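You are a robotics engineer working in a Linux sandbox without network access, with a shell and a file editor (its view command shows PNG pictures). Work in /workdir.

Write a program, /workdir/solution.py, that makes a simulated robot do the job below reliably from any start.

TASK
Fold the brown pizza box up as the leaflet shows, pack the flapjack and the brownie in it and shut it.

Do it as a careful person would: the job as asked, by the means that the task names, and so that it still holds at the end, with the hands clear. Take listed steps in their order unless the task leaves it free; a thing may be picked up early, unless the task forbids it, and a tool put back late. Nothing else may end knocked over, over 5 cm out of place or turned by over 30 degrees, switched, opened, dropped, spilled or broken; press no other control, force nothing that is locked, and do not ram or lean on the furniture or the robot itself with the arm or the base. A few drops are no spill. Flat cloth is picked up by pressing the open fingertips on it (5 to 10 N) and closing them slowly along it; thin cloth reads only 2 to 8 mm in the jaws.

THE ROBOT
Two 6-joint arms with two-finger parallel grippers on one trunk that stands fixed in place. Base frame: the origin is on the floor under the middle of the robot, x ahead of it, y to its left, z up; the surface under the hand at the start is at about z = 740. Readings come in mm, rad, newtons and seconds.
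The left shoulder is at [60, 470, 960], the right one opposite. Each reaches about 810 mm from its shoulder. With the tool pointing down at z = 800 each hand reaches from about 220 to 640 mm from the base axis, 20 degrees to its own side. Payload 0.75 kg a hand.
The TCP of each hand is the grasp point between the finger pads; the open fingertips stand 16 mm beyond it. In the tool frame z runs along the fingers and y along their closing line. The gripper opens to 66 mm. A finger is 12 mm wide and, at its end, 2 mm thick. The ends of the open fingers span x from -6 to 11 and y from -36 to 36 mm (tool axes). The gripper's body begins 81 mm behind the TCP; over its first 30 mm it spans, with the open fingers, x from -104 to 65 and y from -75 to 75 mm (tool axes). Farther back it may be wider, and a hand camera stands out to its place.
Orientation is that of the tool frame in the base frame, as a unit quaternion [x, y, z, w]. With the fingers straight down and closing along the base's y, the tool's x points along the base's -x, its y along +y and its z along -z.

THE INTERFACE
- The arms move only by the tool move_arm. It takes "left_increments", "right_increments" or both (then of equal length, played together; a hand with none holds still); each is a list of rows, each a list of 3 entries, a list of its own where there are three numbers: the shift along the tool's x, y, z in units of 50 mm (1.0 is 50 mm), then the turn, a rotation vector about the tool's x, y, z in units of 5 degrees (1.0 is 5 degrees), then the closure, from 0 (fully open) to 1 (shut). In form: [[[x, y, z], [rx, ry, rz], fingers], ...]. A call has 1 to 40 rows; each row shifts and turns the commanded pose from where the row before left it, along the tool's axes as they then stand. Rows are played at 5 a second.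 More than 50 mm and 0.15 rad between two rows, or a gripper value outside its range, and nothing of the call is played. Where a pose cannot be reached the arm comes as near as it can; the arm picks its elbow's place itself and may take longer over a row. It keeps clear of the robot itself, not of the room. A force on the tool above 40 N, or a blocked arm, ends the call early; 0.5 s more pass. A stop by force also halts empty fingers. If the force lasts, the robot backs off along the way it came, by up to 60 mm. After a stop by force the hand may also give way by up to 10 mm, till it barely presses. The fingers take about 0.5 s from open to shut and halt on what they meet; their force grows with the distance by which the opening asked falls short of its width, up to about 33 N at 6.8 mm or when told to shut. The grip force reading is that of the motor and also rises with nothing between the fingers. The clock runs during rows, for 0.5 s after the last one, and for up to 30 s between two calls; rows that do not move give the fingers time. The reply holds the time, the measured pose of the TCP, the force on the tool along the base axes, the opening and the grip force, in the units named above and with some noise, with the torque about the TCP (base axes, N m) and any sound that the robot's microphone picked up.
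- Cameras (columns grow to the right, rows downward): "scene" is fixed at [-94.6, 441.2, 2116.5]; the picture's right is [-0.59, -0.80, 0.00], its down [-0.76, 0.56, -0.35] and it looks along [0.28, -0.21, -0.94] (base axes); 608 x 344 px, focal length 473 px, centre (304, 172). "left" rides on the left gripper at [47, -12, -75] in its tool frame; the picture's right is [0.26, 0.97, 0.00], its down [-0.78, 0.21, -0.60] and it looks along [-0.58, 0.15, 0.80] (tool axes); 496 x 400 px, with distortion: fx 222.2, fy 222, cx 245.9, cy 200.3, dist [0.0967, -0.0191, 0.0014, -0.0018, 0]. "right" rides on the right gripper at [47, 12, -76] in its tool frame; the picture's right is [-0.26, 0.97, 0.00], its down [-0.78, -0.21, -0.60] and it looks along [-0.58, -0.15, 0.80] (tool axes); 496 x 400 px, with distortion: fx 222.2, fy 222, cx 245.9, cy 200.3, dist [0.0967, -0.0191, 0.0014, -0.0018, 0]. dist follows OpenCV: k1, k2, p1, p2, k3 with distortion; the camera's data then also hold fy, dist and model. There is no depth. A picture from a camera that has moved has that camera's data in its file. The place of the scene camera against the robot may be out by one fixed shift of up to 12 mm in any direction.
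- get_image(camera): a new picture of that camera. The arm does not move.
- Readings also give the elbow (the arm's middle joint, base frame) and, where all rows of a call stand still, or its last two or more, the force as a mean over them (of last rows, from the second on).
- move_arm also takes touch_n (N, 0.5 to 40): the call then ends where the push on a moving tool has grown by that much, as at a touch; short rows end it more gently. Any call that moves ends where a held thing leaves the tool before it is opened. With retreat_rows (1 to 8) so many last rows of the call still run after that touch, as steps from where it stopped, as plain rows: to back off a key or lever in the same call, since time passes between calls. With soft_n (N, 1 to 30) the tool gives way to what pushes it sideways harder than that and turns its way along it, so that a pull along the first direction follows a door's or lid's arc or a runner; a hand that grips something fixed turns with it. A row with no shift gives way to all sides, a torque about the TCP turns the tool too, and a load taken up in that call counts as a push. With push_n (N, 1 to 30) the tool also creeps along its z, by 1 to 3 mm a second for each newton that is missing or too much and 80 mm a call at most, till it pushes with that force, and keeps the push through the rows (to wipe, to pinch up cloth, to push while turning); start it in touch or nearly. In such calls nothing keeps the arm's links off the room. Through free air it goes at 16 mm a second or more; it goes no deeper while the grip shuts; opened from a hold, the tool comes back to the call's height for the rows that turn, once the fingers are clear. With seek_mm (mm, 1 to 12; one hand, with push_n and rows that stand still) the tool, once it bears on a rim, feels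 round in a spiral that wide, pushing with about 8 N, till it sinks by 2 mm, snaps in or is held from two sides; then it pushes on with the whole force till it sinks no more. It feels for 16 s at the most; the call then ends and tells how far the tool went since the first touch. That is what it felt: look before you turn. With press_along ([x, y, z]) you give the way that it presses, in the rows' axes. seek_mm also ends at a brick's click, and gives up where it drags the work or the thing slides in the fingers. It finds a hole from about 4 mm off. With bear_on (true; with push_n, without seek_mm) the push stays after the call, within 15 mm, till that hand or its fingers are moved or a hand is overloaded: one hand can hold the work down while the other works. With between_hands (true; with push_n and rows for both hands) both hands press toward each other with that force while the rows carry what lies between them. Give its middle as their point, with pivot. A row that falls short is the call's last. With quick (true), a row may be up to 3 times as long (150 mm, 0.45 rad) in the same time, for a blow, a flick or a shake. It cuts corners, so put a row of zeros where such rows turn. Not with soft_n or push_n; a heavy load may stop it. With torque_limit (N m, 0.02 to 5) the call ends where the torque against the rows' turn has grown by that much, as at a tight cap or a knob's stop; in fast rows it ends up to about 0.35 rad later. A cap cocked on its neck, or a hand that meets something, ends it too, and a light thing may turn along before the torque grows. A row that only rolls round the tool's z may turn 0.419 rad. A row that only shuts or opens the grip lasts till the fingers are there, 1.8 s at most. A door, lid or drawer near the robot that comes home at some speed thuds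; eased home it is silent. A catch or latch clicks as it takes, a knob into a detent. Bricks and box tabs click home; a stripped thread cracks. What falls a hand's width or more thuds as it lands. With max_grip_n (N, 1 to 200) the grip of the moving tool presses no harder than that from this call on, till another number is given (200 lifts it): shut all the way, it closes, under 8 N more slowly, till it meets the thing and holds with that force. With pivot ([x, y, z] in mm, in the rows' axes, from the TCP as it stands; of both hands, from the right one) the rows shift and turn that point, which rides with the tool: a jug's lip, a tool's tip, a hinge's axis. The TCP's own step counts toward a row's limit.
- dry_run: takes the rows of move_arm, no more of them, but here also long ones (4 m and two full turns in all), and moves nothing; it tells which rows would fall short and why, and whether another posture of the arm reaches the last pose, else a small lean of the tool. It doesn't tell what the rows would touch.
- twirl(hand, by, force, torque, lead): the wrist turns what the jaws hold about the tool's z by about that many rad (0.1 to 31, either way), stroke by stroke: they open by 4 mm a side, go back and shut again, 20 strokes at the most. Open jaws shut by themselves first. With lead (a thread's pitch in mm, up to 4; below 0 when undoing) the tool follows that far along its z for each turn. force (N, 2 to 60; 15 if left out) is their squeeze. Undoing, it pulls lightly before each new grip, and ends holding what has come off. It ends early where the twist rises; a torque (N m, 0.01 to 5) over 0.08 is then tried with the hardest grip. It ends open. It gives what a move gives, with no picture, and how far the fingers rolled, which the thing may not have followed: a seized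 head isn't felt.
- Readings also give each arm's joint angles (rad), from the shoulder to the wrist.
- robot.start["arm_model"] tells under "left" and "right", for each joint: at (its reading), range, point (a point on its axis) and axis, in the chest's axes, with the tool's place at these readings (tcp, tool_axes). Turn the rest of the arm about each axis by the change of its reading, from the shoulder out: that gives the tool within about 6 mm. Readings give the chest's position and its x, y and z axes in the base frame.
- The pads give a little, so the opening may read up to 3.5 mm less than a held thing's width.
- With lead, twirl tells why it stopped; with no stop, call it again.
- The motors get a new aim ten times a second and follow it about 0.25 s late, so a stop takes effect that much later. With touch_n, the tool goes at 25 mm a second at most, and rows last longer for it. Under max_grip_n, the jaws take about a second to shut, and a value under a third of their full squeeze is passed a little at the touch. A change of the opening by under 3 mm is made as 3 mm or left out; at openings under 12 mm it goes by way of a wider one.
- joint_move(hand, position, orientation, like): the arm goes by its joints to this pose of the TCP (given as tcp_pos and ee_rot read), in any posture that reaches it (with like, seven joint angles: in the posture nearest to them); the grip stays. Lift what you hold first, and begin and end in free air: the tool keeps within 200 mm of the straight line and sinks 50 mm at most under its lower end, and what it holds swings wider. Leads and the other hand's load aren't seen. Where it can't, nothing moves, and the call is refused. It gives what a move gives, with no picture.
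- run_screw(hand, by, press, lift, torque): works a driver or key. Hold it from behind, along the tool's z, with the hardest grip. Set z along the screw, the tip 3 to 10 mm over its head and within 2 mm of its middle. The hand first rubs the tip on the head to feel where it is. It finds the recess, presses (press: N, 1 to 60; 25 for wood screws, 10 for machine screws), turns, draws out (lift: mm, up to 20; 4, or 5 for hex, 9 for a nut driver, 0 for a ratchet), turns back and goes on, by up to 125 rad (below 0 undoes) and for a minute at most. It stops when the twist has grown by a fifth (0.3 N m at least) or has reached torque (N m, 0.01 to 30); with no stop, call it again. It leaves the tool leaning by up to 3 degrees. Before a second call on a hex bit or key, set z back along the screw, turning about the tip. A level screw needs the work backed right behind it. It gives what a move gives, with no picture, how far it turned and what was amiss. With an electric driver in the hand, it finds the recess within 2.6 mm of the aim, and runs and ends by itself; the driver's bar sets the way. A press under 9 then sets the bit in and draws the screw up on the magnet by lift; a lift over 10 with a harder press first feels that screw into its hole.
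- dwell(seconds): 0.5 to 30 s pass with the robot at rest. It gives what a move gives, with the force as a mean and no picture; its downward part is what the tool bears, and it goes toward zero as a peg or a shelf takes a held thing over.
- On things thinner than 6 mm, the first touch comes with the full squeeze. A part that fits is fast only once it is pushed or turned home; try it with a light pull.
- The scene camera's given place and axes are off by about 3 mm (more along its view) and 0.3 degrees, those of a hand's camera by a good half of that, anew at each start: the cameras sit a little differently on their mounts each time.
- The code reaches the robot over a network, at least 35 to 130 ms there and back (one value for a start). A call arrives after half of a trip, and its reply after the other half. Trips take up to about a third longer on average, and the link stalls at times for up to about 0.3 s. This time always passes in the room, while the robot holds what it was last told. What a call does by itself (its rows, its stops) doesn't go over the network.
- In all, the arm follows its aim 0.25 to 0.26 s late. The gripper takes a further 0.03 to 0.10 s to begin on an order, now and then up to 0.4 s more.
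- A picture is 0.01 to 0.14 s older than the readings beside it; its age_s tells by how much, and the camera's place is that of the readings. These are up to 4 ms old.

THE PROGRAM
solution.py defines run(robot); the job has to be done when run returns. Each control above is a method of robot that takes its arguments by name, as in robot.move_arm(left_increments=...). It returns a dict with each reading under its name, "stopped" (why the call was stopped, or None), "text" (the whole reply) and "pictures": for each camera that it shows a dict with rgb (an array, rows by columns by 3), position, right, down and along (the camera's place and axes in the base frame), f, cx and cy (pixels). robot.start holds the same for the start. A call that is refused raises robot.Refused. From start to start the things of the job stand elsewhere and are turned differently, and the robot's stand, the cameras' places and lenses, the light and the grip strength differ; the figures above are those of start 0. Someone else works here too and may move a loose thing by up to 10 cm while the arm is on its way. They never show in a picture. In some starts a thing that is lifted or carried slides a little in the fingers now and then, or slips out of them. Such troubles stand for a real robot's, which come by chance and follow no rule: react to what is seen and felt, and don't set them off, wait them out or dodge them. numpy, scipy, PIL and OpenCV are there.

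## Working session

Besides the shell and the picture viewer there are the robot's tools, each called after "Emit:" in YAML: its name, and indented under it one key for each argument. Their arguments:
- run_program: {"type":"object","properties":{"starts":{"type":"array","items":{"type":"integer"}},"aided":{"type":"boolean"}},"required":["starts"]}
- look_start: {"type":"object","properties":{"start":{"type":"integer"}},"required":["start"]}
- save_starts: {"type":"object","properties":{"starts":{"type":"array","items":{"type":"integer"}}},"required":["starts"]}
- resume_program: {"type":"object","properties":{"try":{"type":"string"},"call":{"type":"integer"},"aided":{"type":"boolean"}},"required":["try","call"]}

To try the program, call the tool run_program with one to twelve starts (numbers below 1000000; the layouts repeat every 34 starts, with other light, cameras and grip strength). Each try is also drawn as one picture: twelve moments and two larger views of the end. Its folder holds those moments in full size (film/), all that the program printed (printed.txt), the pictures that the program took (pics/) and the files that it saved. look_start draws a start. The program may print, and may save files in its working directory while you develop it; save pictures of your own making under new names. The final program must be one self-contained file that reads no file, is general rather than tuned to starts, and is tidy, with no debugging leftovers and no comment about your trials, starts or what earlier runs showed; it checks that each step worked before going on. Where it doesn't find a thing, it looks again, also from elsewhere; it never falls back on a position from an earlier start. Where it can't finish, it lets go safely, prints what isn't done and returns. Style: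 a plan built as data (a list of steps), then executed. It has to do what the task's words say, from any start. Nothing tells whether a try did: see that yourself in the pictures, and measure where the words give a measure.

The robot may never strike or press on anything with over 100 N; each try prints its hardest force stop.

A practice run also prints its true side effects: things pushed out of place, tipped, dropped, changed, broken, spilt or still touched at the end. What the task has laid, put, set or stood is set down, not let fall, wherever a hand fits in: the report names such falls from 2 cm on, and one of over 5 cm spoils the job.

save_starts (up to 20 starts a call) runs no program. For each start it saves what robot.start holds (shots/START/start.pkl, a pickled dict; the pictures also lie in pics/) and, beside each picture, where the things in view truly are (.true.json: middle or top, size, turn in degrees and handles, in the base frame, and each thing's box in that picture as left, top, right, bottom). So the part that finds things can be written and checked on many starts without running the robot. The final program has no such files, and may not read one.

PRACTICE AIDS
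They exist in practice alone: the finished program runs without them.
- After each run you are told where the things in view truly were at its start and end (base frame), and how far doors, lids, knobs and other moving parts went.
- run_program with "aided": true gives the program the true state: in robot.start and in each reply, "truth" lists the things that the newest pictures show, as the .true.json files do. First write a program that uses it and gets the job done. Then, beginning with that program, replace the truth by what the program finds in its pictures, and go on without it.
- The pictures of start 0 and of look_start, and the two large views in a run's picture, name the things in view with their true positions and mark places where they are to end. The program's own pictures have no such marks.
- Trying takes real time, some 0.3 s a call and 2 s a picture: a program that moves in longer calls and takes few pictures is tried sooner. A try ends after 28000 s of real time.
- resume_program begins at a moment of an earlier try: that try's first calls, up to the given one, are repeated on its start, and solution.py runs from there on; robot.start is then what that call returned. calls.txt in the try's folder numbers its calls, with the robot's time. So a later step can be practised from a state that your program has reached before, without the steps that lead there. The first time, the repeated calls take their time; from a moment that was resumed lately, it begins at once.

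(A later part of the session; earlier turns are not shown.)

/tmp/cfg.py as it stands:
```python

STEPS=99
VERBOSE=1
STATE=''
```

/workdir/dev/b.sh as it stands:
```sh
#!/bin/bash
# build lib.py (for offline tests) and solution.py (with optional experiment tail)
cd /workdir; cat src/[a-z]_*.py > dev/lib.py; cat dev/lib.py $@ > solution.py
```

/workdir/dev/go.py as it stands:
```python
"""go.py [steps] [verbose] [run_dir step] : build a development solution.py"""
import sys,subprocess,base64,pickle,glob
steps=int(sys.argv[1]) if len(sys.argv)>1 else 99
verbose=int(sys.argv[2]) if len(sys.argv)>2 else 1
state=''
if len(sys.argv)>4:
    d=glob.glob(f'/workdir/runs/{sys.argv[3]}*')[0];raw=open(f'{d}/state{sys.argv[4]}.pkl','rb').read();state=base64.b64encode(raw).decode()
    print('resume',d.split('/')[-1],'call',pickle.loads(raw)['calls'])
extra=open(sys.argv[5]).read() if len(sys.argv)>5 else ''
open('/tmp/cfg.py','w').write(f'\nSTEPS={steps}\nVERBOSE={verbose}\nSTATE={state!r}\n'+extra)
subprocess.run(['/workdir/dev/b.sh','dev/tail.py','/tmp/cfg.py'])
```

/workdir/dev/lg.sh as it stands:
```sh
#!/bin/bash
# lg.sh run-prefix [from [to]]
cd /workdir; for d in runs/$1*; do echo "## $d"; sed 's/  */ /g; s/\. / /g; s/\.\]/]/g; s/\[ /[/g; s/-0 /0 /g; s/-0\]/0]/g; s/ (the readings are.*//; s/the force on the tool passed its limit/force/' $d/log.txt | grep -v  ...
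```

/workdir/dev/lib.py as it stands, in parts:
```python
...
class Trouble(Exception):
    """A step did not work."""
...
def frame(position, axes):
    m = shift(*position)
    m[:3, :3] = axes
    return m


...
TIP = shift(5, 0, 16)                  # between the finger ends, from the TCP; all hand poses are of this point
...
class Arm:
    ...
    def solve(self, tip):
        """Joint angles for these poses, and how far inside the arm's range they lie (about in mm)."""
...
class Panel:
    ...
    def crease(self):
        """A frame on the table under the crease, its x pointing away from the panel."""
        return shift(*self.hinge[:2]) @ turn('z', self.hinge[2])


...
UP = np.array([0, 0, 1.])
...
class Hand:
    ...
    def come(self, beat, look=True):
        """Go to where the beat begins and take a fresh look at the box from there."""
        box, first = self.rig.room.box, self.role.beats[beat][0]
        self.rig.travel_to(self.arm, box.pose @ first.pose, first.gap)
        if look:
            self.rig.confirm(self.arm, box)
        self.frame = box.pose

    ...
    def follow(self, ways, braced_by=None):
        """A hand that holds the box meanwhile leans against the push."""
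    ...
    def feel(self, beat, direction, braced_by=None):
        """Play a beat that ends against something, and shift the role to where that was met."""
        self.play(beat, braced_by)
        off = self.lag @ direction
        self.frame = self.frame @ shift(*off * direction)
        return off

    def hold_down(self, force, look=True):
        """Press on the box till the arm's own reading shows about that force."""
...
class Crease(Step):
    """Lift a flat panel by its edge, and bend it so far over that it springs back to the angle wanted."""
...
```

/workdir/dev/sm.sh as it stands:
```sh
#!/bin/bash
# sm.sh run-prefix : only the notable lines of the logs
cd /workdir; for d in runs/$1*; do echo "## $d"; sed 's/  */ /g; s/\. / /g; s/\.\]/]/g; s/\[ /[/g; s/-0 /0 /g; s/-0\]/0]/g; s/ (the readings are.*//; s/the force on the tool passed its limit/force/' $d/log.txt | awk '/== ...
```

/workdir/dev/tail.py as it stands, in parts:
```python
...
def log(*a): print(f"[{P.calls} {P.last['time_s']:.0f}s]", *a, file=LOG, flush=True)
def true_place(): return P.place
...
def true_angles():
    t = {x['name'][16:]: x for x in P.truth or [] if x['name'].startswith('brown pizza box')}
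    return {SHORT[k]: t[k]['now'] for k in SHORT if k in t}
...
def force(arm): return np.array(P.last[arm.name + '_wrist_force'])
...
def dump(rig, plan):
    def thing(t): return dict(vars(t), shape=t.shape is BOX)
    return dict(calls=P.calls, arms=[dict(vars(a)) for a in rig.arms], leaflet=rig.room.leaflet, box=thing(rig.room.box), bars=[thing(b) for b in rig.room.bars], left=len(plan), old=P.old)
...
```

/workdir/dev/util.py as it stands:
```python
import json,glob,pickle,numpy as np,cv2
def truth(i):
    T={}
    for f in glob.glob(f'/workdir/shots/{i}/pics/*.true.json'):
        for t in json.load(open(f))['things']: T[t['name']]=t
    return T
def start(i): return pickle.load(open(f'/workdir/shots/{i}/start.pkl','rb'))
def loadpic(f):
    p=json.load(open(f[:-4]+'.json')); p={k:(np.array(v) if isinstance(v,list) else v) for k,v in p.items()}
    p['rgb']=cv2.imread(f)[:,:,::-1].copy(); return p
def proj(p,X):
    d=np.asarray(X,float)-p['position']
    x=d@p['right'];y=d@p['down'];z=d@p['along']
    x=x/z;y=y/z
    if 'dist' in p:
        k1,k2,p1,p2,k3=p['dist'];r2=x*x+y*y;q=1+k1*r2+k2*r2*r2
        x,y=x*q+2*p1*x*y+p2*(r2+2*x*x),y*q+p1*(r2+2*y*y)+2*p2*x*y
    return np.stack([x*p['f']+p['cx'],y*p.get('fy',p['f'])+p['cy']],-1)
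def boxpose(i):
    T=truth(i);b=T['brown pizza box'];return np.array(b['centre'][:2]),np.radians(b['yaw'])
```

Emit:
run_program:
  starts: [12,3,24,1]
  aided: true

```text
start 12: the program ran to its end; ended at 1257 s after 452 calls; force stops 1, the hardest at 40 N; side effects: none; picture: runs/064_start12/film.png
truly, at the start (base frame, mm): brown pizza box middle [330.0, 9.0, 741.0], turned 0.0 degrees; flapjack middle [257.0, -355.0, 748.0], turned -143.0 degrees; brown pizza box inside top [330.0, 11.0, 743.0], turned 0.0 degrees; brownie middle [443.0, -264.0, 748.0], turned -76.0 degrees; brown pizza box back wall middle [329.0, 129.0, 741.0], turned to -0.0 degrees (shut 90.0, open 0.0); brown pizza box right side middle [445.0, 10.0, 741.0], turned to -0.0 degrees (shut 90.0, open 0.0); brown pizza box right back ear middle [444.0, 127.0, 741.0], turned to 0.0 degrees (shut 90.0, open 0.0); brown pizza box left side middle [214.0, 9.0, 741.0], turned to 0.0 degrees (shut 90.0, open 0.0); brown pizza box left back ear middle [214.0, 126.0, 741.0], turned to 0.0 degrees (shut 90.0, open 0.0); brown pizza box front wall middle [330.0, -111.0, 741.0], turned to -0.0 degrees (shut 90.0, open 0.0); brown pizza box lid middle [329.0, 244.0, 741.0], turned to 0.0 degrees (shut 90.0, open 0.0); brown pizza box right front ear middle [445.0, -108.0, 741.0], turned to -0.0 degrees (shut 90.0, open 0.0); brown pizza box wall top middle [330.0, -143.0, 741.0], turned to -0.0 degrees (shut 90.0, open 0.0); brown pizza box right lid wing middle [433.0, 248.0, 741.0], turned to 0.0 degrees (shut 90.0, open 0.0); brown pizza box left front ear middle [215.0, -109.0, 741.0], turned to -0.0 degrees (shut 90.0, open 0.0); brown pizza box left lid wing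 middle [224.0, 248.0, 741.0], turned to 0.0 degrees (shut 90.0, open 0.0)
truly, at the end (base frame, mm): brown pizza box middle [404.0, -14.0, 741.0], turned -2.0 degrees; brown pizza box inside top [404.0, -12.0, 743.0], turned -2.0 degrees
truly, parts that move: brown pizza box back wall turns from 90 (shut) to 0 (open) degrees: -0 at the start, -0.6 to 90.4 on the way, 88.5 at the end; brown pizza box right side turns from 90 (shut) to 0 (open) degrees: -0 at the start, -0 to 159.7 on the way, 89.6 at the end; brown pizza box right back ear turns from 90 (shut) to 0 (open) degrees: 0 at the start, -74 to 149.6 on the way, 89.8 at the end; brown pizza box left side turns from 90 (shut) to 0 (open) degrees: 0 at the start, 0 to 153.6 on the way, 89.6 at the end; brown pizza box left back ear turns from 90 (shut) to 0 (open) degrees: 0 at the start, -54.1 to 147.8 on the way, 89.5 at the end; brown pizza box front wall turns from 90 (shut) to 0 (open) degrees: -0 at the start, -1.8 to 90.5 on the way, 89.6 at the end; brown pizza box lid turns from 90 (shut) to 0 (open) degrees: 0 at the start, -1.7 to 93.7 on the way, 93.7 at the end; brown pizza box right front ear turns from 90 (shut) to 0 (open) degrees: -0 at the start, -74.1 to 151.3 on the way, 89.6 at the end
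fold up the right wing: stopped in row 5 (right hand): the force on the tool passed its limit at 40 N (the readings are from after the stop); the commanded pose is now the measured one

start 3: the program ran to its end; ended at 1330 s after 445 calls; force stops 1, the hardest at 41 N; side effects: none; picture: runs/064_start3/film.png
truly, at the start (base frame, mm): brown pizza box middle [421.0, 111.0, 741.0], turned 4.0 degrees; flapjack middle [328.0, -304.0, 748.0], turned 114.0 degrees; brown pizza box inside top [421.0, 113.0, 743.0], turned 4.0 degrees; brownie middle [611.0, -190.0, 748.0], turned -136.0 degrees; brown pizza box left side middle [306.0, 103.0, 741.0], turned to 0.0 degrees (shut 90.0, open 0.0); brown pizza box left front ear middle [315.0, -15.0, 741.0], turned to -0.0 degrees (shut 90.0, open 0.0); brown pizza box front wall middle [430.0, -9.0, 741.0], turned to -0.0 degrees (shut 90.0, open 0.0); brown pizza box left back ear middle [297.0, 220.0, 741.0], turned to 0.0 degrees (shut 90.0, open 0.0); brown pizza box wall top middle [432.0, -41.0, 741.0], turned to -0.0 degrees (shut 90.0, open 0.0); brown pizza box back wall middle [412.0, 231.0, 741.0], turned to -0.0 degrees (shut 90.0, open 0.0); brown pizza box inner wall middle [434.0, -72.0, 741.0], turned to -0.0 degrees (shut 90.0, open 0.0); brown pizza box right side middle [536.0, 120.0, 741.0], turned to -0.0 degrees (shut 90.0, open 0.0); brown pizza box right front ear middle [544.0, 2.0, 741.0], turned to -0.0 degrees (shut 90.0, open 0.0); brown pizza box right back ear middle [527.0, 237.0, 741.0], turned to 0.0 degrees (shut 90.0, open 0.0); brown pizza box left lid wing middle [299.0, 342.0, 741.0], turned to 0.0 degrees (shut 90.0, open 0.0); brown pizza box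 lid middle [403.0, 346.0, 741.0], turned to 0.0 degrees (shut 90.0, open 0.0)
truly, at the end (base frame, mm): 
truly, parts that move: brown pizza box left side turns from 90 (shut) to 0 (open) degrees: 0 at the start, 0 to 154.1 on the way, 90.7 at the end; brown pizza box left front ear turns from 90 (shut) to 0 (open) degrees: -0 at the start, -56 to 151.9 on the way, 89.6 at the end; brown pizza box front wall turns from 90 (shut) to 0 (open) degrees: -0 at the start, -1.6 to 90.6 on the way, 89.6 at the end; brown pizza box left back ear turns from 90 (shut) to 0 (open) degrees: 0 at the start, -55.9 to 149.4 on the way, 89.5 at the end; brown pizza box wall top turns from 90 (shut) to 0 (open) degrees: -0 at the start, -0 to 98.4 on the way, 83.4 at the end; brown pizza box back wall turns from 90 (shut) to 0 (open) degrees: -0 at the start, -1.1 to 90.4 on the way, 87.9 at the end; brown pizza box inner wall turns from 90 (shut) to 0 (open) degrees: -0 at the start, -0 to 98.5 on the way, 95.8 at the end; brown pizza box right side turns from 90 (shut) to 0 (open) degrees: -0 at the start, -0 to 159.6 on the way, 91 at the end
shut the lid: stopped in row 4 (right hand): the force on the tool passed its limit at 41 N (the readings are from after the stop); the commanded pose is now the measured one

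start 24: the program ran to its end; ended at 1395 s after 473 calls; force stops 2, the hardest at 42 N; side effects: none; picture: runs/064_start24/film.png
truly, at the start (base frame, mm): brown pizza box middle [468.0, 274.0, 741.0], turned 10.0 degrees; flapjack middle [387.0, -24.0, 748.0], turned 71.0 degrees; brown pizza box inside top [468.0, 276.0, 743.0], turned 10.0 degrees; brownie middle [613.0, -176.0, 748.0], turned 118.0 degrees; brown pizza box left side middle [355.0, 254.0, 741.0], turned to 0.0 degrees (shut 90.0, open 0.0); brown pizza box left back ear middle [334.0, 369.0, 741.0], turned to 0.0 degrees (shut 90.0, open 0.0); brown pizza box left front ear middle [376.0, 138.0, 741.0], turned to -0.0 degrees (shut 90.0, open 0.0); brown pizza box back wall middle [447.0, 392.0, 741.0], turned to -0.0 degrees (shut 90.0, open 0.0); brown pizza box front wall middle [490.0, 156.0, 741.0], turned to -0.0 degrees (shut 90.0, open 0.0); brown pizza box left lid wing middle [323.0, 490.0, 741.0], turned to 0.0 degrees (shut 90.0, open 0.0); brown pizza box inner wall middle [501.0, 93.0, 741.0], turned to -0.0 degrees (shut 90.0, open 0.0); brown pizza box wall top middle [496.0, 124.0, 741.0], turned to -0.0 degrees (shut 90.0, open 0.0); brown pizza box lid middle [426.0, 506.0, 741.0], turned to 0.0 degrees (shut 90.0, open 0.0); brown pizza box right side middle [582.0, 295.0, 741.0], turned to -0.0 degrees (shut 90.0, open 0.0); brown pizza box right back ear middle [561.0, 410.0, 741.0], turned to 0.0 degrees (shut 90.0, open 0.0); brown pizza box right front ear middle [603.0, 179.0, 741.0], turned to -0.0 degrees (shut 90.0, open 0.0)
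truly, at the end (base frame, mm): brown pizza box middle [432.0, -60.0, 741.0], turned -13.0 degrees; brownie middle [424.0, -87.0, 751.0], turned 77.0 degrees
truly, parts that move: brown pizza box left side turns from 90 (shut) to 0 (open) degrees: 0 at the start, 0 to 155.4 on the way, 91.2 at the end; brown pizza box left back ear turns from 90 (shut) to 0 (open) degrees: 0 at the start, -60.4 to 151 on the way, 89.5 at the end; brown pizza box left front ear turns from 90 (shut) to 0 (open) degrees: -0 at the start, -60.4 to 151.2 on the way, 89.6 at the end; brown pizza box back wall turns from 90 (shut) to 0 (open) degrees: -0 at the start, -0.7 to 90.4 on the way, 88 at the end; brown pizza box front wall turns from 90 (shut) to 0 (open) degrees: -0 at the start, -1.6 to 90.5 on the way, 89.6 at the end; brown pizza box left lid wing turns from 90 (shut) to 0 (open) degrees: 0 at the start, 0 to 165.4 on the way, 90 at the end; brown pizza box inner wall turns from 90 (shut) to 0 (open) degrees: -0 at the start, -0 to 100.6 on the way, 99.3 at the end; brown pizza box wall top turns from 90 (shut) to 0 (open) degrees: -0 at the start, -0.2 to 98.2 on the way, 79.8 at the end
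fold up the left wing: stopped in row 3 (left hand): the force on the tool passed its limit at 41 N (the readings are from after the stop); the commanded pose is now the measured one
shut the lid: stopped in row 4 (right hand): the force on the tool passed its limit at 42 N (the readings are from after the stop); the commanded pose is now the measured one

start 1: the program ran to its end; ended at 355 s after 129 calls; force stops 0; side effects: none; picture: runs/064_start1/film.png
truly, at the start (base frame, mm): brown pizza box middle [353.0, 118.0, 741.0], turned 39.0 degrees; flapjack middle [399.0, -146.0, 748.0], turned -160.0 degrees; brown pizza box inside top [352.0, 120.0, 743.0], turned 39.0 degrees; brownie middle [634.0, 119.0, 748.0], turned 34.0 degrees; brown pizza box right side middle [442.0, 191.0, 741.0], turned to -0.0 degrees (shut 90.0, open 0.0); brown pizza box right back ear middle [368.0, 282.0, 741.0], turned to 0.0 degrees (shut 90.0, open 0.0); brown pizza box back wall middle [277.0, 211.0, 741.0], turned to -0.0 degrees (shut 90.0, open 0.0); brown pizza box left front ear middle [338.0, -46.0, 741.0], turned to -0.0 degrees (shut 90.0, open 0.0); brown pizza box right front ear middle [517.0, 100.0, 741.0], turned to -0.0 degrees (shut 90.0, open 0.0); brown pizza box right lid wing middle [283.0, 369.0, 741.0], turned to 0.0 degrees (shut 90.0, open 0.0); brown pizza box left side middle [264.0, 45.0, 741.0], turned to 0.0 degrees (shut 90.0, open 0.0); brown pizza box front wall middle [429.0, 25.0, 741.0], turned to -0.0 degrees (shut 90.0, open 0.0); brown pizza box left back ear middle [190.0, 137.0, 741.0], turned to 0.0 degrees (shut 90.0, open 0.0); brown pizza box lid middle [205.0, 301.0, 741.0], turned to 0.0 degrees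 (shut 90.0, open 0.0); leaflet middle [513.0, 435.0, 873.0], turned -45.0 degrees; brown pizza box wall top middle [449.0, 0.0, 741.0], turned to -0.0 degrees (shut 90.0, open 0.0)
truly, at the end (base frame, mm): brown pizza box middle [366.0, 8.0, 742.0], turned 35.0 degrees; flapjack middle [289.0, 678.0, 748.0], turned -150.0 degrees; brown pizza box inside top [365.0, 10.0, 743.0], turned 35.0 degrees; brownie middle [634.0, 119.0, 748.0], turned 34.0 degrees; leaflet middle [513.0, 435.0, 873.0], turned -45.0 degrees
truly, parts that move: brown pizza box right side turns from 90 (shut) to 0 (open) degrees: -0 at the start, -0 to 0.8 on the way, 0.4 at the end; brown pizza box right back ear turns from 90 (shut) to 0 (open) degrees: 0 at the start, 0 to 0.1 on the way, 0.1 at the end; brown pizza box back wall turns from 90 (shut) to 0 (open) degrees: -0 at the start, -0 to -0 on the way, -0 at the end; brown pizza box left front ear turns from 90 (shut) to 0 (open) degrees: -0 at the start, -0 to 0.1 on the way, 0.1 at the end; brown pizza box right front ear turns from 90 (shut) to 0 (open) degrees: -0 at the start, -0 to -0 on the way, 0 at the end; brown pizza box right lid wing turns from 90 (shut) to 0 (open) degrees: 0 at the start, 0 to 0 on the way, 0 at the end; brown pizza box left side turns from 90 (shut) to 0 (open) degrees: 0 at the start, 0 to 0 on the way, 0 at the end; brown pizza box front wall turns from 90 (shut) to 0 (open) degrees: -0 at the start, -0 to 0.1 on the way, 0.1 at the end
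fold up the right wall: the finger slipped off the edge
fold up the right wall: the finger slipped off the edge
fold up the right wall: the finger slipped off the edge
fold up the right wall: the finger rode over the edge
```

```bash
cd /workdir; dev/sm.sh 064; dev/lg.sh 064_start1/ 2>/dev/null | head -5; W=150 dev/lg.sh 064_start1 | sed -n 1,70p | head -75
```

```text
## runs/064_start1
[32 85s] == 0 fold up the right wall
[67 201s] TROUBLE in perform: the finger slipped off the edge 
[85 245s] TROUBLE in perform: the finger slipped off the edge 
[103 289s] TROUBLE in perform: the finger slipped off the edge 
[120 333s] TROUBLE in perform: the finger rode over the edge 
 raise Trouble(f'could not {step.title}')
<run_path>.Trouble: could not fold up the right wall
[128 355s] inspect err [3 4 0] | x=366
slides 1 parks 1
## runs/064_start12
[256 724s] == 8 fold up the right wing
[267 747s] STOPPED stopped in row 5 (right hand): force at 40 N
[267 747s] TROUBLE in play: stopped in row 5 (right hand): force at 40 N
[428 1183s] == 14 shut the lid
[451 1257s] ALL DONE
[451 1257s] inspect err [-7 -2 1] LS:93/90 rf:87/90 FW:93/90 WT:73/80 BW:85/88 | 
slides 7 parks 1
## runs/064_start24
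[226 686s] == 7 roll the inner wall over and lock it
[234 714s] STOPPED stopped in row 4 (right hand): the held thing left the tool; the commanded pose is now the measured one
[275 834s] == 9 fold up the left wing
[287 862s] STOPPED stopped in row 3 (left hand): force at 41 N
[287 862s] TROUBLE in play: stopped in row 3 (left hand): force at 41 N
[428 1258s] == 14 shut the lid
[441 1304s] STOPPED stopped in row 4 (right hand): force at 42 N
[441 1304s] TROUBLE in play: stopped in row 4 (right hand): force at 42 N
[472 1394s] ALL DONE
[472 1394s] inspect err [-1 2 0] LS:95/91 WT:64/80 | 
slides 6 parks 1
## runs/064_start3
[364 1093s] == 13 pack the brownie
[369 1111s] nudge to [622 -164 81] bx=630 by=-163 byaw=-122
[378 1132s] nudge to [634 -180 79] bx=625 by=-180 byaw=-111
[401 1190s] == 14 shut the lid
[414 1237s] STOPPED stopped in row 4 (right hand): force at 41 N
[414 1237s] TROUBLE in play: stopped in row 4 (right hand): force at 41 N
[444 1329s] ALL DONE
[444 1329s] inspect err [0 0 1] rf:87/90 FW:93/90 WT:64/83 IW:100/96 BW:84/88 lw:86/89 | 
slides 5 parks 1
## runs/064_start1/calls.txt
## runs/064_start1/film
## runs/064_start1/film.png
## runs/064_start1/log.txt
## runs/064_start1/pics
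## runs/064_start1
[23 55s] sync right [6 -5 -6 1 0 0]
[32 85s] survey err [2 3 0] [array([401., -142., 20]), array([640., 122., 36])] x=353 y=118 yaw=39 fx=399 fy=-146 fz=748 fyaw=-160 bx=634 by=119 bz=74
[32 85s] == 0 fold up the right wall
[33 120s] sync left [6 -13 8 1 0 0]
[34 120s] l confirm [401 -143 20] 
[36 121s] l confirm [401 -145 20] 
[39 128s] took w50.4 f4.7 fy=-141 fz=775
[45 145s] laid fx=289 fy=678 fz=748 fyaw=-150
[46 145s] l confirm [289 682 29] 
[47 152s] park at [289 682 29] False 
[47 152s] slide [355 121 39] -> [420 30 31]
[49 156s] l confirm err [2 2 0] 
[50 159s] l take lag[3 -1 -1] F[-2 6 20] w66 
[52 164s] l leave lag[3 0 -2] F[0 1 -1] w66 x=414 y=40 yaw=35
[52 164s] slid to [420 30 31] 
[56 176s] inspect err [3 3 0] | 
[56 176s] cast left spare 12 at [417 43 35]
[58 182s] r confirm err [2 4 0] 
[59 185s] r hold lag[3 2 3] F[-1 0 15] w0 
[62 189s] held F[2 1 31] load[0 0 -35] 
[64 194s] l confirm err [3 5 0] 
[65 196s] l touch lag[1 2 1] F[-2 7 19] w65 
[66 198s] l push lag[-4 1 1] F[11 -2 -1] w66 
[67 201s] l flick lag[-55 6 -25] F[2 -4 -2] w66 x=404 y=33
[67 201s] finger [140 25] F[4 -2 -2] 
[67 201s] TROUBLE in perform: the finger slipped off the edge 
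[74 220s] inspect err [2 4 0] | 
[74 220s] cast left spare 12 at [406 37 35]
[76 226s] r confirm err [2 4 0] 
[77 229s] r hold lag[0 5 3] F[-1 0 14] w0 
[80 233s] held F[0 0 31] load[0 0 -35] 
[82 238s] l confirm err [2 5 0] 
[83 240s] l touch lag[-1 2 1] F[-2 9 16] w65 
[84 242s] l push lag[-5 -1 1] F[12 -3 0] w66 x=402
[85 245s] l flick lag[-58 5 -25] F[1 -3 -2] w66 x=390 y=24
[85 245s] finger [143 27] F[3 -2 -2] 
[85 245s] TROUBLE in perform: the finger slipped off the edge 
[92 265s] inspect err [2 4 0] | 
[92 265s] cast left spare 12 at [392 28 35]
[94 271s] r confirm err [2 4 0] 
[95 274s] r hold lag[5 2 3] F[0 -1 17] w0 
[98 278s] held F[-1 0 30] load[0 0 -34] 
[100 282s] l confirm err [2 5 0] 
[101 285s] l touch lag[-2 4 1] F[-2 6 16] w65 
[102 287s] l push lag[-4 4 1] F[12 -4 -1] w66 
[103 289s] l flick lag[-57 9 -22] F[1 -4 -1] w66 x=377 y=16
[103 289s] finger [137 28] F[3 -3 -1] 
[103 289s] TROUBLE in perform: the finger slipped off the edge 
[110 310s] inspect err [3 4 0] | 
[110 310s] cast left spare 8 at [379 20 36]
[112 316s] r confirm err [2 4 0] 
[113 320s] r hold lag[5 1 3] F[1 -1 18] w0 
[116 323s] held F[0 0 27] load[0 0 -32] 
[118 328s] l confirm err [2 5 0] 
[119 330s] l touch lag[-2 6 1] F[-2 10 18] w65 
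[120 333s] l push lag[-14 2 0] F[10 0 1] w66 x=368 y=9
[120 333s] TROUBLE in perform: the finger rode over the edge 
[128 355s] inspect err [3 4 0] | x=366
FAILED Traceback (most recent call last):
 File "solution.py", line 2467, in run
 carry_out(rig, stations, plan); plan.pop(0)
 ~~~~~~~~~^^^^^^^^^^^^^^^^^^^^^
 File "solution.py", line 2339, in carry_out
 raise Trouble(f'could not {step.title}')
<run_path>.Trouble: could not fold up the right wall

[129 355s] end 
## runs/064_start12
[31 82s] survey err [-6 1 1] [array([252., -357., 38]), array([441., -263., -77])] x=330 y=9 fx=257 fy=-355 fz=748 fyaw=-143 bx=443 by=-264 bz=748 bya
```

View /workdir/runs/064_start12/film.png

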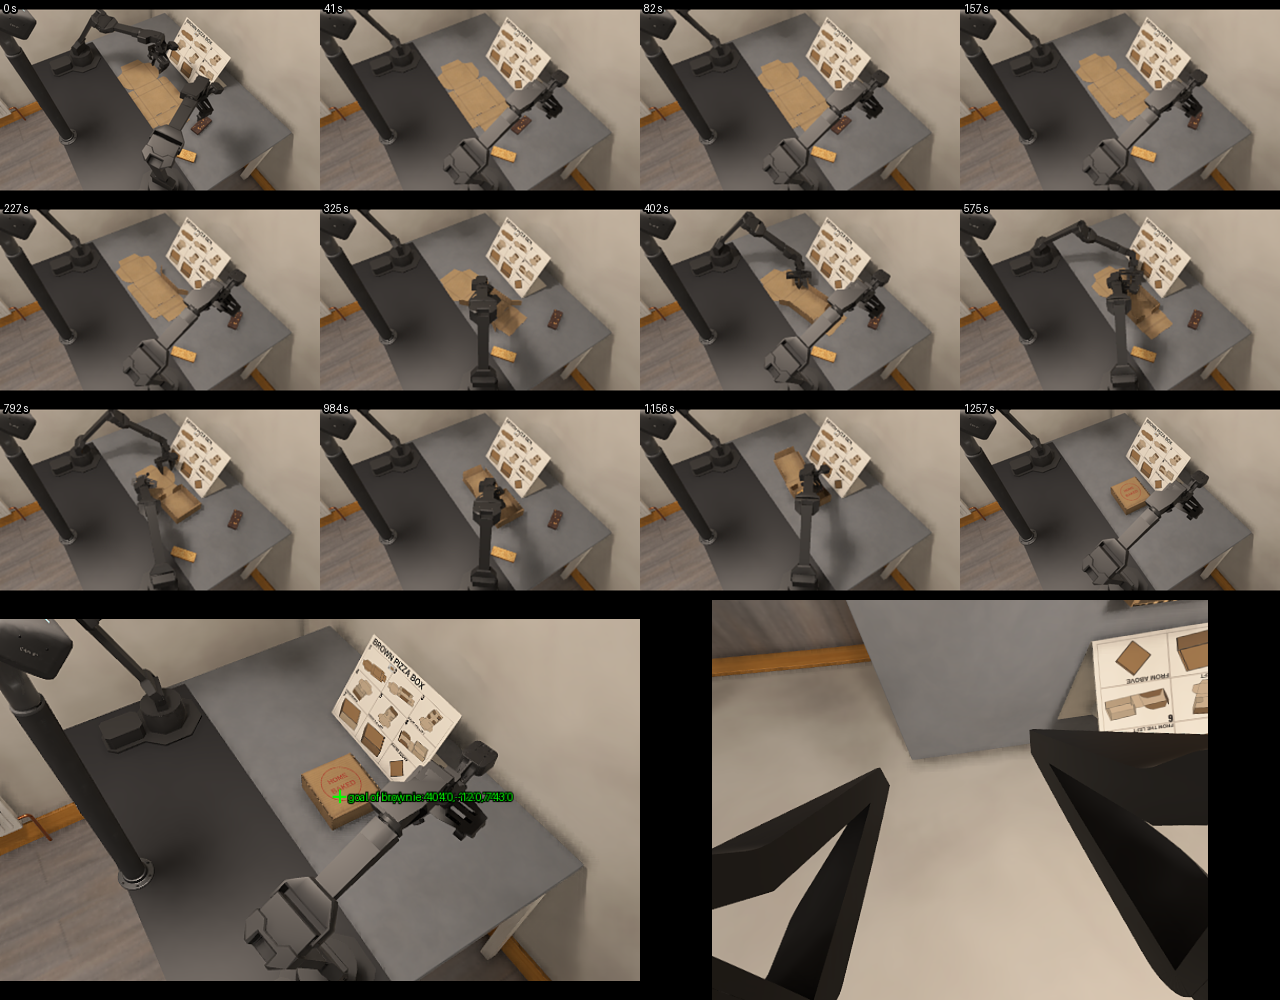

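```bash
cd /workdir; for s in 12 3 24; do W=130 dev/lg.sh 064_start$s | grep -E "##|== .*(wall$|wing|flap)|held| touch | push | flick |STOPPED" | grep -A4 -E "##|== (0|1|8|9|10) " | grep -v "^--"; done
```

```text
## runs/064_start12
[31 82s] == 0 fold up the right wall
[62 170s] held F[-1 -1 30] load[0 0 -36] 
[66 177s] l touch lag[1 -1 3] F[-6 8 15] w65 
[67 179s] l push lag[-1 0 0] F[16 -2 -1] w66 
[68 181s] l flick lag[0 0 0] F[15 -1 8] w66 RS=51
[86 227s] == 1 fold up the left wall
[103 264s] held F[1 -2 29] load[0 0 -27] 
[107 270s] r touch lag[1 1 0] F[-7 -6 13] w66 
[108 273s] r push lag[0 2 1] F[-21 -1 2] w66 
[109 275s] r flick lag[-4 2 -4] F[-16 -1 8] w66 LS=45
[256 724s] == 8 fold up the right wing
[262 737s] held F[1 2 30] load[0 0 -31] 
[265 744s] l touch lag[-1 1 3] F[-6 6 15] w65 
[266 746s] l push lag[-1 1 0] F[17 -2 -2] w66 
[267 747s] STOPPED stopped in row 5 (right hand): force at 40 N
[297 833s] == 9 fold up the left wing
[313 870s] held F[1 -1 28] load[0 0 -33] 
[317 878s] r touch lag[5 -4 1] F[-4 -13 16] w66 
[318 880s] r push lag[1 0 0] F[-15 -7 0] w66 
[319 883s] r flick lag[-9 0 -12] F[-14 -1 3] w66 lw=35
[329 920s] == 10 fold up the flap
[335 933s] held F[2 3 26] load[0 0 -36] 
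[338 938s] l touch lag[-5 3 1] F[-3 3 20] w66 
[339 940s] l push lag[-3 0 0] F[-4 15 5] w66 y=-118
[340 943s] l flick lag[-3 7 -7] F[-3 14 6] w66 FL=40
## runs/064_start3
[33 102s] == 0 fold up the right wall
[53 166s] held F[0 -3 31] load[0 0 -27] 
[56 173s] l touch lag[-2 1 1] F[-9 8 14] w65 
[57 175s] l push lag[-2 2 0] F[15 1 -1] w66 
[58 178s] l flick lag[-2 2 2] F[14 0 10] w66 RS=54
[72 219s] == 1 fold up the left wall
[88 262s] held F[-4 5 30] load[0 0 -22] 
[92 270s] r touch lag[-3 -1 2] F[-12 -12 28] w66 
[93 272s] r push lag[2 -1 2] F[-16 1 1] w66 
[94 274s] r flick lag[-6 -1 -6] F[-16 -1 7] w66 LS=42
[244 738s] == 8 fold up the right wing
[250 754s] held F[3 5 27] load[0 0 -36] 
[253 762s] l touch lag[-1 1 1] F[-6 8 13] w65 
[254 764s] l push lag[-2 1 0] F[15 0 -1] w66 
[255 766s] l flick lag[-24 -1 -12] F[7 0 1] w66 rw=78
[265 802s] == 9 fold up the left wing
[281 842s] held F[0 0 33] load[0 0 -37] 
[284 850s] r touch lag[4 -6 1] F[-5 -18 19] w66 
[285 852s] r push lag[2 -2 0] F[-13 -6 4] w66 
[286 855s] r flick lag[-9 -1 -11] F[-13 2 2] w66 lw=34
[296 891s] == 10 fold up the flap
[302 906s] held F[5 7 25] load[0 0 -37] y=-121
[305 911s] l touch lag[-2 0 1] F[-2 1 12] w66 
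[306 913s] l push lag[-1 -3 0] F[-4 13 1] w66 
[307 915s] l flick lag[-1 -1 1] F[-2 12 8] w66 FL=53 x=399
## runs/064_start24
[33 88s] == 0 fold up the right wall
[64 192s] held F[5 7 26] load[0 0 -37] y=140
[67 199s] l touch lag[0 -2 1] F[-8 4 11] w65 
[68 201s] l push lag[-3 0 1] F[14 1 0] w66 
[69 203s] l flick lag[-2 0 2] F[14 0 8] w66 RS=54
[85 249s] == 1 fold up the left wall
[100 288s] held F[-1 0 30] load[0 0 -26] 
[104 295s] l touch lag[1 2 1] F[-5 5 17] w66 
[105 297s] l push lag[0 0 0] F[-19 -1 2] w66 
[106 299s] l flick lag[-5 0 -5] F[-18 1 8] w66 LS=45
[245 746s] == 8 fold up the right wing
[260 787s] held F[-1 -4 30] load[0 0 -25] 
[263 794s] l touch lag[-1 2 1] F[-8 6 14] w64 
[264 796s] l push lag[-2 2 0] F[16 0 -1] w66 
[265 798s] l flick lag[-24 -3 -19] F[8 -2 0] w66 rw=76
[275 834s] == 9 fold up the left wing
[281 849s] held F[2 -1 29] load[0 0 -35] 
[284 856s] r touch lag[2 -6 1] F[-5 -11 15] w66 
[285 859s] r push lag[2 -4 0] F[-15 -6 2] w66 
[286 861s] r flick lag[-12 -4 -15] F[-14 0 1] w66 lw=29
[315 944s] == 10 fold up the flap
[321 959s] held F[8 11 24] load[0 0 -38] y=-119
[324 964s] l touch lag[-3 1 2] F[-3 3 17] w66 
[325 966s] l push lag[-3 -2 0] F[-3 15 3] w66 
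[326 968s] l flick lag[-3 -1 -1] F[-1 12 8] w66 FL=52
```

```bash
cd /workdir; grep -l "blocked" runs/*/log.txt runs/*/printed.txt 2>/dev/null; grep -h -B4 "blocked" runs/049*/log.txt | cut -c1-260 | head -20; cat dev/off.py | head -80; ls runs/064_start1 runs/064_start1/film; sed -n 56,70p runs/064_start1/calls.txt | cut -c1-200
```

```text
runs/028_start12/log.txt
runs/049_start12/log.txt
runs/028_start12/printed.txt
runs/049_start12/printed.txt
[128 356s]    l confirm err [-6.  1.  0.] rb:-20/-42 
[129 358s]   > left joints allow a turn about the tool's z of: [1.222, -3.316]
[129 358s]    l touch lag[ 4.  6. -2.] F[-4. 15. 19.] w66 
[130 360s]    l push lag[1. 1. 0.] F[-18.  12.   7.] w66 
[131 362s]   STOPPED stopped in row 3 (left hand): the arm was blocked (hand on something outside); the commanded pose is now the measured one
[131 362s]   > stops so far: 1
[131 362s]   TROUBLE in play: stopped: stopped in row 3 (left hand): the arm was blocked (hand on something outside); the commanded pose is now the measured one x=429
--
[146 399s]    l confirm err [-6.  2. -0.] rb:-20/-42 
[147 402s]   > left joints allow a turn about the tool's z of: [1.047, -3.316]
[147 402s]    l touch lag[ 4.  6. -2.] F[-2. 13. 21.] w66 
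[148 404s]    l push lag[1. 0. 1.] F[-18.  10.   6.] w66 
[149 405s]   STOPPED stopped in row 3 (left hand): the arm was blocked (hand on something outside); the commanded pose is now the measured one
[149 405s]   > stops so far: 2
[149 405s]   TROUBLE in play: stopped: stopped in row 3 (left hand): the arm was blocked (hand on something outside); the commanded pose is now the measured one 
--
[162 438s]    held F[ 7.  4. 23.] load[  0.   0. -32.] 
[164 442s]    l confirm err [-6.  1.  0.] rb:-20/-42 
[165 445s]    l touch lag[ 2.  2. -2.] F[-3. 14. 21.] w65 
[166 447s]    l push lag[ 1. -2.  0.] F[-19.  14.   8.] w66 
"""offline helpers"""
import sys,time,pickle,glob,json;sys.path.insert(0,'/workdir/dev')
import util,flatfit
from lib import *
np.set_printoptions(precision=1,suppress=True,linewidth=200)
class R: pass
def true_place(i): return place_of(flatfit.true_box(list(util.truth(i%34).values())))
def mkbars(places):
    bars=[Bar(k) for k in TINTS]
    for b,p in zip(bars,places): b.state[:3]=p;b.lost=False
    return bars
def oldbar(v,k):
    t=Bar(list(TINTS)[k]);vars(t).update({k:x for k,x in v.items() if k!='shape'});return t
def load(run):
    r=R();r.start=pickle.load(open(run+'/start.pkl','rb'));rig=Rig(r);arms={a.name:a for a in rig.arms}
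    return rig,[View(p,arms.get(n)) for p,n,q in pickle.load(open(run+'/views.pkl','rb'))]
def overlay(view,shape,state,pose=None,s=1):
    pose=view.pose if pose is None else pose
    im=cv2.resize(view.rgb.astype(np.uint8)[:,:,::-1],None,fx=s,fy=s,interpolation=cv2.INTER_CUBIC)
    pts,owner,out,tg=match_outline(view,shape,state,pose,3)
    u=view.project(apply(shape.parts(state)[owner],pts[:,None])[:,0],pose)
    for p,t in zip(u,tg):
        ok=np.isfinite(t[0]) and norm(t-p)<1.3
        cv2.circle(im,(int((p[0]+.5)*s),int((p[1]+.5)*s)),1 if s>1 else 0,(0,255,0) if ok else (0,0,255),-1)
    return im
def mont(ims,cols,out='/tmp/m.png'):
    H=max(i.shape[0] for i in ims);W=max(i.shape[1] for i in ims);M=np.zeros((-(-len(ims)//cols)*H,cols*W,3),np.uint8)
    for k,im in enumerate(ims): M[k//cols*H:k//cols*H+im.shape[0],k%cols*W:k%cols*W+im.shape[1]]=im
    cv2.imwrite(out,M)
def loadcal(run):
    rig,views=load(run);c,p=pickle.load(open(run+'/cal.pkl','rb'))
    for a,(o,cam,s) in zip(rig.arms,c): a.offset,a.camera,a.seat=o,cam,s
    rig.room.box=Thing(BOX,p);return rig,views
RUNS=sorted(r[:-8] for r in glob.glob('runs/04[56]_start*/cal.pkl'))
def loadroom(run):
    rig,views=loadcal(run);l,e,b,bars=pickle.load(open(run+'/room.pkl','rb'));rig.room.leaflet=l;rig.room.bars=mkbars(bars);return rig,views
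def truthrig(i):
    r=R();r.start=util.start(i);rig=Rig(r);l,b,bars=pickle.load(open('/workdir/dev/rooms.pkl','rb'))[i]
    rig.room.leaflet=l;rig.room.box=Thing(BOX,b);rig.room.bars=mkbars(bars)
    for a in rig.arms: a.q=a.goal=rig.home(a);a.tip=a.forward(a.q)
    return rig
def loadstate(run,k):
    d=pickle.load(open(glob.glob(f'/workdir/runs/{run}*')[0]+f'/state{k}.pkl','rb'))
    def thing(v):
        t=Thing(BOX if v['shape'] else BAR,(0,0,0));vars(t).update({k:x for k,x in v.items() if k!='shape'});return t
    rig=Rig.__new__(Rig);rig.heard,rig.arms='',[]
    for v in d['arms']:
        a=Arm.__new__(Arm);vars(a).update(v);rig.arms.append(a)
    rig.room=Room([a.shoulder for a in rig.arms]);rig.room.leaflet=d['leaflet'];rig.room.box=thing(d['box'])
    bars=[oldbar(b,k) for k,b in enumerate(d['bars'])];rig.room.bars=bars[:d.get('loose',2)]
    return rig,make_plan(*([Bar('flapjack'),Bar('brownie')]+bars)[-2:])[-d['left']:]
def pic(run,n,rig):
    f=glob.glob(f'/workdir/runs/{run}*/pics/{n:03d}_*.png')[0];name=f[:-4].split('_')[-1]
    return View(util.loadpic(f),{a.name:a for a in rig.arms}.get(name))
def drawmap(rig,boxes=(),pts=(),s=.42):
    "top view: x up, y left"
    im=np.full((int(1000*s),int(1500*s),3),255,np.uint8)
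    def px(p): p=np.atleast_2d(p);return np.round(np.c_[(900-p[:,1])*s,(950-p[:,0])*s]).astype(np.int32)
    def poly(T,P,c,fill=False):
        q=px(apply(T,with_column(np.array(P,float),0)))
        cv2.fillPoly(im,[q],c) if fill else cv2.polylines(im,[q],True,c,1)
    L=rig.room.leaflet;poly(L,[(-450,-650),(250,-650),(250,650),(-450,650)],(225,225,225),1);poly(L,[(0,-210),(190,-210),(190,210),(0,210)],(200,120,0),1)
    poly(np.eye(4),[(175,-900),(175,900)],(0,0,0))
    for a in rig.arms: cv2.circle(im,tuple(map(int,px(a.shoulder)[0])),int(600*s),(150,150,150),1)
    for p,c in pts:
        for q in px(p): cv2.circle(im,tuple(map(int,q)),1,c,-1)
    for k,(st,c) in enumerate(list(boxes)+[(rig.room.box.state,(0,90,160))]):
        for part,pan in zip(BOX.parts(st),BOX.panels.values()): poly(part,pan.outline,c)
    for b in rig.room.bars: poly(b.pose,BAR.panels['bar'].outline,(0,0,200),1)
    return im
def mockstate(i,k):
    import shutil,os;os.makedirs('/workdir/runs/m',exist_ok=True);shutil.copy(f'/tmp/mock/{i}/state{k}.pkl','/workdir/runs/m/');r=loadstate('m',k);shutil.rmtree('/workdir/runs/m');return r
def picfile(run,call):
    d=glob.glob(f'/workdir/runs/{run}*')[0];calls=[int(l.split()[0]) for l in open(d+'/calls.txt') if 'get_image' in l]
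    files=sorted(glob.glob(d+'/pics/*.png'),key=lambda f:int(f.split('/')[-1].split('_')[0]))
    return files[-(len(calls)-calls.index(call))]
def picc(run,call,rig):
    f=picfile(run,call);return View(util.loadpic(f),{a.name:a for a in rig.arms}.get(f[:-4].split('_')[-1]))
runs/064_start1:
calls.txt
film
film.png
log.txt
pics
printed.txt
solution.py
state0.pkl

runs/064_start1/film:
00_0s.png
01_20s.png
02_38s.png
03_68s.png
04_120s.png
05_145s.png
06_168s.png
07_204s.png
08_242s.png
09_289s.png
10_323s.png
11_355s.png
56 176.2 s move_arm
57 181.8 s move_arm
58 181.9 s get_image
59 185.1 s move_arm
60 186.3 s move_arm
61 187.5 s move_arm
62 188.7 s move_arm
63 193.5 s move_arm
64 193.5 s get_image
65 196.2 s move_arm
66 198.2 s move_arm
67 200.6 s move_arm
68 201.9 s move_arm
69 203.9 s move_arm
70 208.7 s move_arm
```

```bash
cd /workdir; cat > /tmp/x1.py <<'E'
def leads(arm):
    return arm.solve(arm.seat @ arm.sent @ TIP)[0] + arm.offset - arm.q
def diag(self, rig, hand, holder):
    global MOST_GIVE
    np.set_printoptions(precision=1)
    def say(t): log(f'   {t} lag{hand.lag} F{hand.frame[:3,:3].T @ force(hand.arm)} lead{leads(hand.arm)} | H lag{holder.lag} F{hand.frame[:3,:3].T @ force(holder.arm)} lead{leads(holder.arm)}', true_place(), true_angles().get('RS'))
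    pickle.dump(dump(rig, [0] * 15), open('state90.pkl', 'wb'))
    holder.hold_down(31); say('held')
    for most in (5.2, 6.0, 6.6):
        MOST_GIVE = most
        hand.come('touch'); hand.feel('touch', UP); say('touch')
        hand.feel('push', self.crease[:3, 0], holder); say('push')
        hand.follow(hand.role.beats['push'][-1:], holder); say('again')
        hand.follow([replace(w, rest=k) for k, w in enumerate(hand.role.beats['flick'][:2])], holder); say('flick2')
        hand.follow(hand.role.beats['push'][:1] + hand.role.beats['touch'][:1], holder); say('back')
    raise Trouble('end')
Crease.perform = diag
ATTEMPTS = 1
E
python3 dev/go.py 1 0 064_start1 0 /tmp/x1.py; grep -n "glob" dev/go.py
```

```text
resume 064_start1 call 32
2:import sys,subprocess,base64,pickle,glob
7:    d=glob.glob(f'/workdir/runs/{sys.argv[3]}*')[0];raw=open(f'{d}/state{sys.argv[4]}.pkl','rb').read();state=base64.b64encode(raw).decode()
```

```bash
cd /workdir; sed -i "s|d=glob.glob(f'/workdir/runs/{sys.argv\[3\]}\*')\[0\]|d=sorted(glob.glob(f'/workdir/runs/{sys.argv[3]}*'),key=len)[0]|" dev/go.py; sed -i "s|glob.glob(f'/workdir/runs/{run}\*')\[0\]|sorted(glob.glob(f'/workdir/runs/{run}*'),key=len)[0]|g" dev/off.py; sed -i 's|for d in runs/$1\*; do|for d in $(ls -d runs/$1 2>/dev/null \|\| ls -d runs/$1*); do|' dev/lg.sh dev/sm.sh; cat dev/lg.sh | cut -c1-150
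```

```text
#!/bin/bash
# lg.sh run-prefix [from [to]]
cd /workdir; for d in $(ls -d runs/$1 2>/dev/null || ls -d runs/$1*); do echo "## $d"; sed 's/  */ /g; s/\. / /g; s/\.\]/]/g; s/\[ /[/g; s/-0 /0 /g; s
```

Emit:
resume_program:
  try: "064_start1"
  call: 32
  aided: true

```text
start 1: the program ran to its end; ended at 232 s after 56 calls; force stops 0; side effects: none; picture: runs/065_start1/film.png
truly, at the start (base frame, mm): brown pizza box middle [353.0, 118.0, 741.0], turned 39.0 degrees; flapjack middle [399.0, -146.0, 748.0], turned -160.0 degrees; brown pizza box inside top [352.0, 120.0, 743.0], turned 39.0 degrees; brownie middle [634.0, 119.0, 748.0], turned 34.0 degrees; brown pizza box right side middle [442.0, 191.0, 741.0], turned to -0.0 degrees (shut 90.0, open 0.0); brown pizza box right back ear middle [368.0, 282.0, 741.0], turned to 0.0 degrees (shut 90.0, open 0.0); brown pizza box back wall middle [277.0, 211.0, 741.0], turned to -0.0 degrees (shut 90.0, open 0.0); brown pizza box left front ear middle [338.0, -46.0, 741.0], turned to -0.0 degrees (shut 90.0, open 0.0); brown pizza box right front ear middle [517.0, 100.0, 741.0], turned to -0.0 degrees (shut 90.0, open 0.0); brown pizza box right lid wing middle [283.0, 369.0, 741.0], turned to 0.0 degrees (shut 90.0, open 0.0); brown pizza box left side middle [264.0, 45.0, 741.0], turned to 0.0 degrees (shut 90.0, open 0.0); brown pizza box front wall middle [429.0, 25.0, 741.0], turned to -0.0 degrees (shut 90.0, open 0.0); brown pizza box left back ear middle [190.0, 137.0, 741.0], turned to 0.0 degrees (shut 90.0, open 0.0); brown pizza box lid middle [205.0, 301.0, 741.0], turned to 0.0 degrees (shut 90.0, open 0.0); leaflet middle [513.0, 435.0, 873.0], turned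 -45.0 degrees; brown pizza box wall top middle [449.0, 0.0, 741.0], turned to -0.0 degrees (shut 90.0, open 0.0)
truly, at the end (base frame, mm): brown pizza box middle [386.0, 21.0, 742.0], turned 34.0 degrees; flapjack middle [289.0, 681.0, 748.0], turned -150.0 degrees; brown pizza box inside top [385.0, 22.0, 743.0], turned 34.0 degrees; brownie middle [634.0, 119.0, 748.0], turned 34.0 degrees; leaflet middle [513.0, 435.0, 873.0], turned -45.0 degrees
truly, parts that move: brown pizza box right side turns from 90 (shut) to 0 (open) degrees: -0 at the start, -0 to 5.1 on the way, 0 at the end; brown pizza box right back ear turns from 90 (shut) to 0 (open) degrees: 0 at the start, 0 to 0 on the way, 0 at the end; brown pizza box back wall turns from 90 (shut) to 0 (open) degrees: -0 at the start, -0 to -0 on the way, 0 at the end; brown pizza box left front ear turns from 90 (shut) to 0 (open) degrees: -0 at the start, -0 to 0.1 on the way, 0.1 at the end; brown pizza box right front ear turns from 90 (shut) to 0 (open) degrees: -0 at the start, -0 to -0 on the way, 0 at the end; brown pizza box right lid wing turns from 90 (shut) to 0 (open) degrees: 0 at the start, 0 to 0 on the way, 0 at the end; brown pizza box left side turns from 90 (shut) to 0 (open) degrees: 0 at the start, 0 to 0 on the way, 0 at the end; brown pizza box front wall turns from 90 (shut) to 0 (open) degrees: -0 at the start, -0 to 0.1 on the way, 0.1 at the end
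fold up the right wall: a thing is not where it was
```

```bash
cd /workdir; W=260 dev/lg.sh 065
```

```text
## runs/065_start1
[32 85s] == 0 fold up the right wall
[33 120s] sync left [6 -13 8 1 0 0]
[39 128s] took w50.4 f4.7 fy=-140 fz=775
[45 145s] laid fx=289 fy=681 fz=748 fyaw=-150
[48 152s] park at [289 685 30] False 
[48 152s] slide [355 121 39] -> [420 30 31]
[53 165s] slid to [420 30 31] x=415 y=42 yaw=34
[57 177s] inspect err [2 4 0] | 
[57 177s] cast left spare 12 at [417 45 34]
[63 190s] held lag[-0.2 2.1 -1.7] F[0.4 -0.4 0.7] lead[0.2 -0.4 -0.5 -0.1 -0.1 0.2] | H lag[-2.1 0.9 -0.2] F[2.6 -0.2 32.4] lead[0.4 2.8 2 -3.8 -1.7 0.5] [415 41.8 33.9] 0.0
[66 196s] touch lag[2.1 3.9 -0.2] F[-1.9 4 9.7] lead[-0.3 0.7 -0.4 0.2 -0.4 0 ] | H lag[-2.5 0.7 -0.2] F[1.9 0 32.2] lead[0.3 3 1.6 -3.7 -1.4 0.5] [415 41.8 33.9] 0.0
[67 198s] push lag[-3 3.3 1 ] F[12.1 -3.4 -1.7] lead[-5.4 -1.3 -0.3 -0.9 0.8 -0.9] | H lag[9.6 -12.3 0.2] F[0.4 0 26.7] lead[-0.2 2.3 1.1 -3 -1.3 0 ] [414.2 41.2 34 ] 0.3
[68 198s] again lag[-0.4 3.4 0.9] F[12.7 -1 -2.1] lead[-5.6 -1.4 0 -0.9 0.6 -0.8] | H lag[10 -12.6 0.2] F[-0.5 -0.2 26.4] lead[-0.1 2.3 1.1 -3.2 -1.2 0.2] [413.6 40.8 34.1] 0.2
[69 200s] flick2 lag[-58.2 -6.5 -2.4] F[1.5 -3.7 -2.4] lead[-0.1 -2 -0.1 -0.1 -0.3 -0.6] | H lag[11.2 -14.7 0 ] F[0.4 -0.9 25.1] lead[0 2.1 1.6 -2.6 -1.6 -0.1] [406 35.2 33.9] 0.6
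[70 202s] back lag[4.6 1.2 2.8] F[0.3 -0.6 -1.6] lead[-0.2 -2.1 -0.8 0 -0.6 -0.4] | H lag[0.6 -1.4 -0.2] F[0.8 -0.2 31.5] lead[0.5 2.6 2.5 -3.3 -1.7 -0.1] [406 35.2 33.9] 0.6
[74 205s] touch lag[-0.2 3 -0.3] F[-3 11.6 17.3] lead[-0.5 0.7 -0.6 0.4 -0.1 0 ] | H lag[0.3 -1.2 -0.4] F[-1.5 -1.2 30 ] lead[0.5 2.6 2.5 -3.3 -1.6 0 ] [406 35.2 33.9] 0.6
[75 208s] push lag[-4 2.3 0.7] F[14.1 -2.3 0.2] lead[-6 -1.3 -0.3 -0.9 1.3 -0.8] | H lag[10.7 -14.5 0.1] F[0.1 0.3 27.6] lead[0.1 2 1.7 -2.9 -1.8 -0.2] [404.6 34.2 34.1] 0.6
[76 208s] again lag[-9 1.4 0.9] F[12.1 -1.6 1.6] lead[-5.6 -1.3 -0.2 -0.6 1 -0.9] | H lag[11.6 -15.4 -0.2] F[0.6 0.2 25.4] lead[0.2 2.1 1.5 -3 -1.5 -0.1] [397 29 33.8] 0.2
[77 210s] flick2 lag[-22.2 2 -5.6] F[9.3 -1.5 -2.6] lead[-4.3 -2 -0.6 -0.7 1.1 -0.5] | H lag[12.5 -16.7 0 ] F[-1.7 -0.1 24.9] lead[0.2 2 1.6 -2.8 -1.5 -0.3] [385.6 20.8 34.1] 5.1
[78 212s] back lag[2.4 1.2 -2.5] F[-0.1 0.9 -0.7] lead[0 -2.2 -1.7 0.4 0.6 -0.3] | H lag[0.4 -0.5 -0.3] F[1.5 0.7 30.5] lead[0.4 2.8 2.3 -3.3 -1.3 0 ] [385.6 20.6 34 ] -0.0
[80 212s] TROUBLE in confirm: a thing is not where it was x=386 y=21
[87 231s] inspect err [2.4 4.2 0 ] | 
FAILED Traceback (most recent call last):
 File "solution.py", line 2467, in run
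 carry_out(rig, stations, plan); plan.pop(0)
 ~~~~~~~~~^^^^^^^^^^^^^^^^^^^^^
 File "solution.py", line 2339, in carry_out
 raise Trouble(f'could not {step.title}')
<run_path>.Trouble: could not fold up the right wall

[88 231s] end 
```

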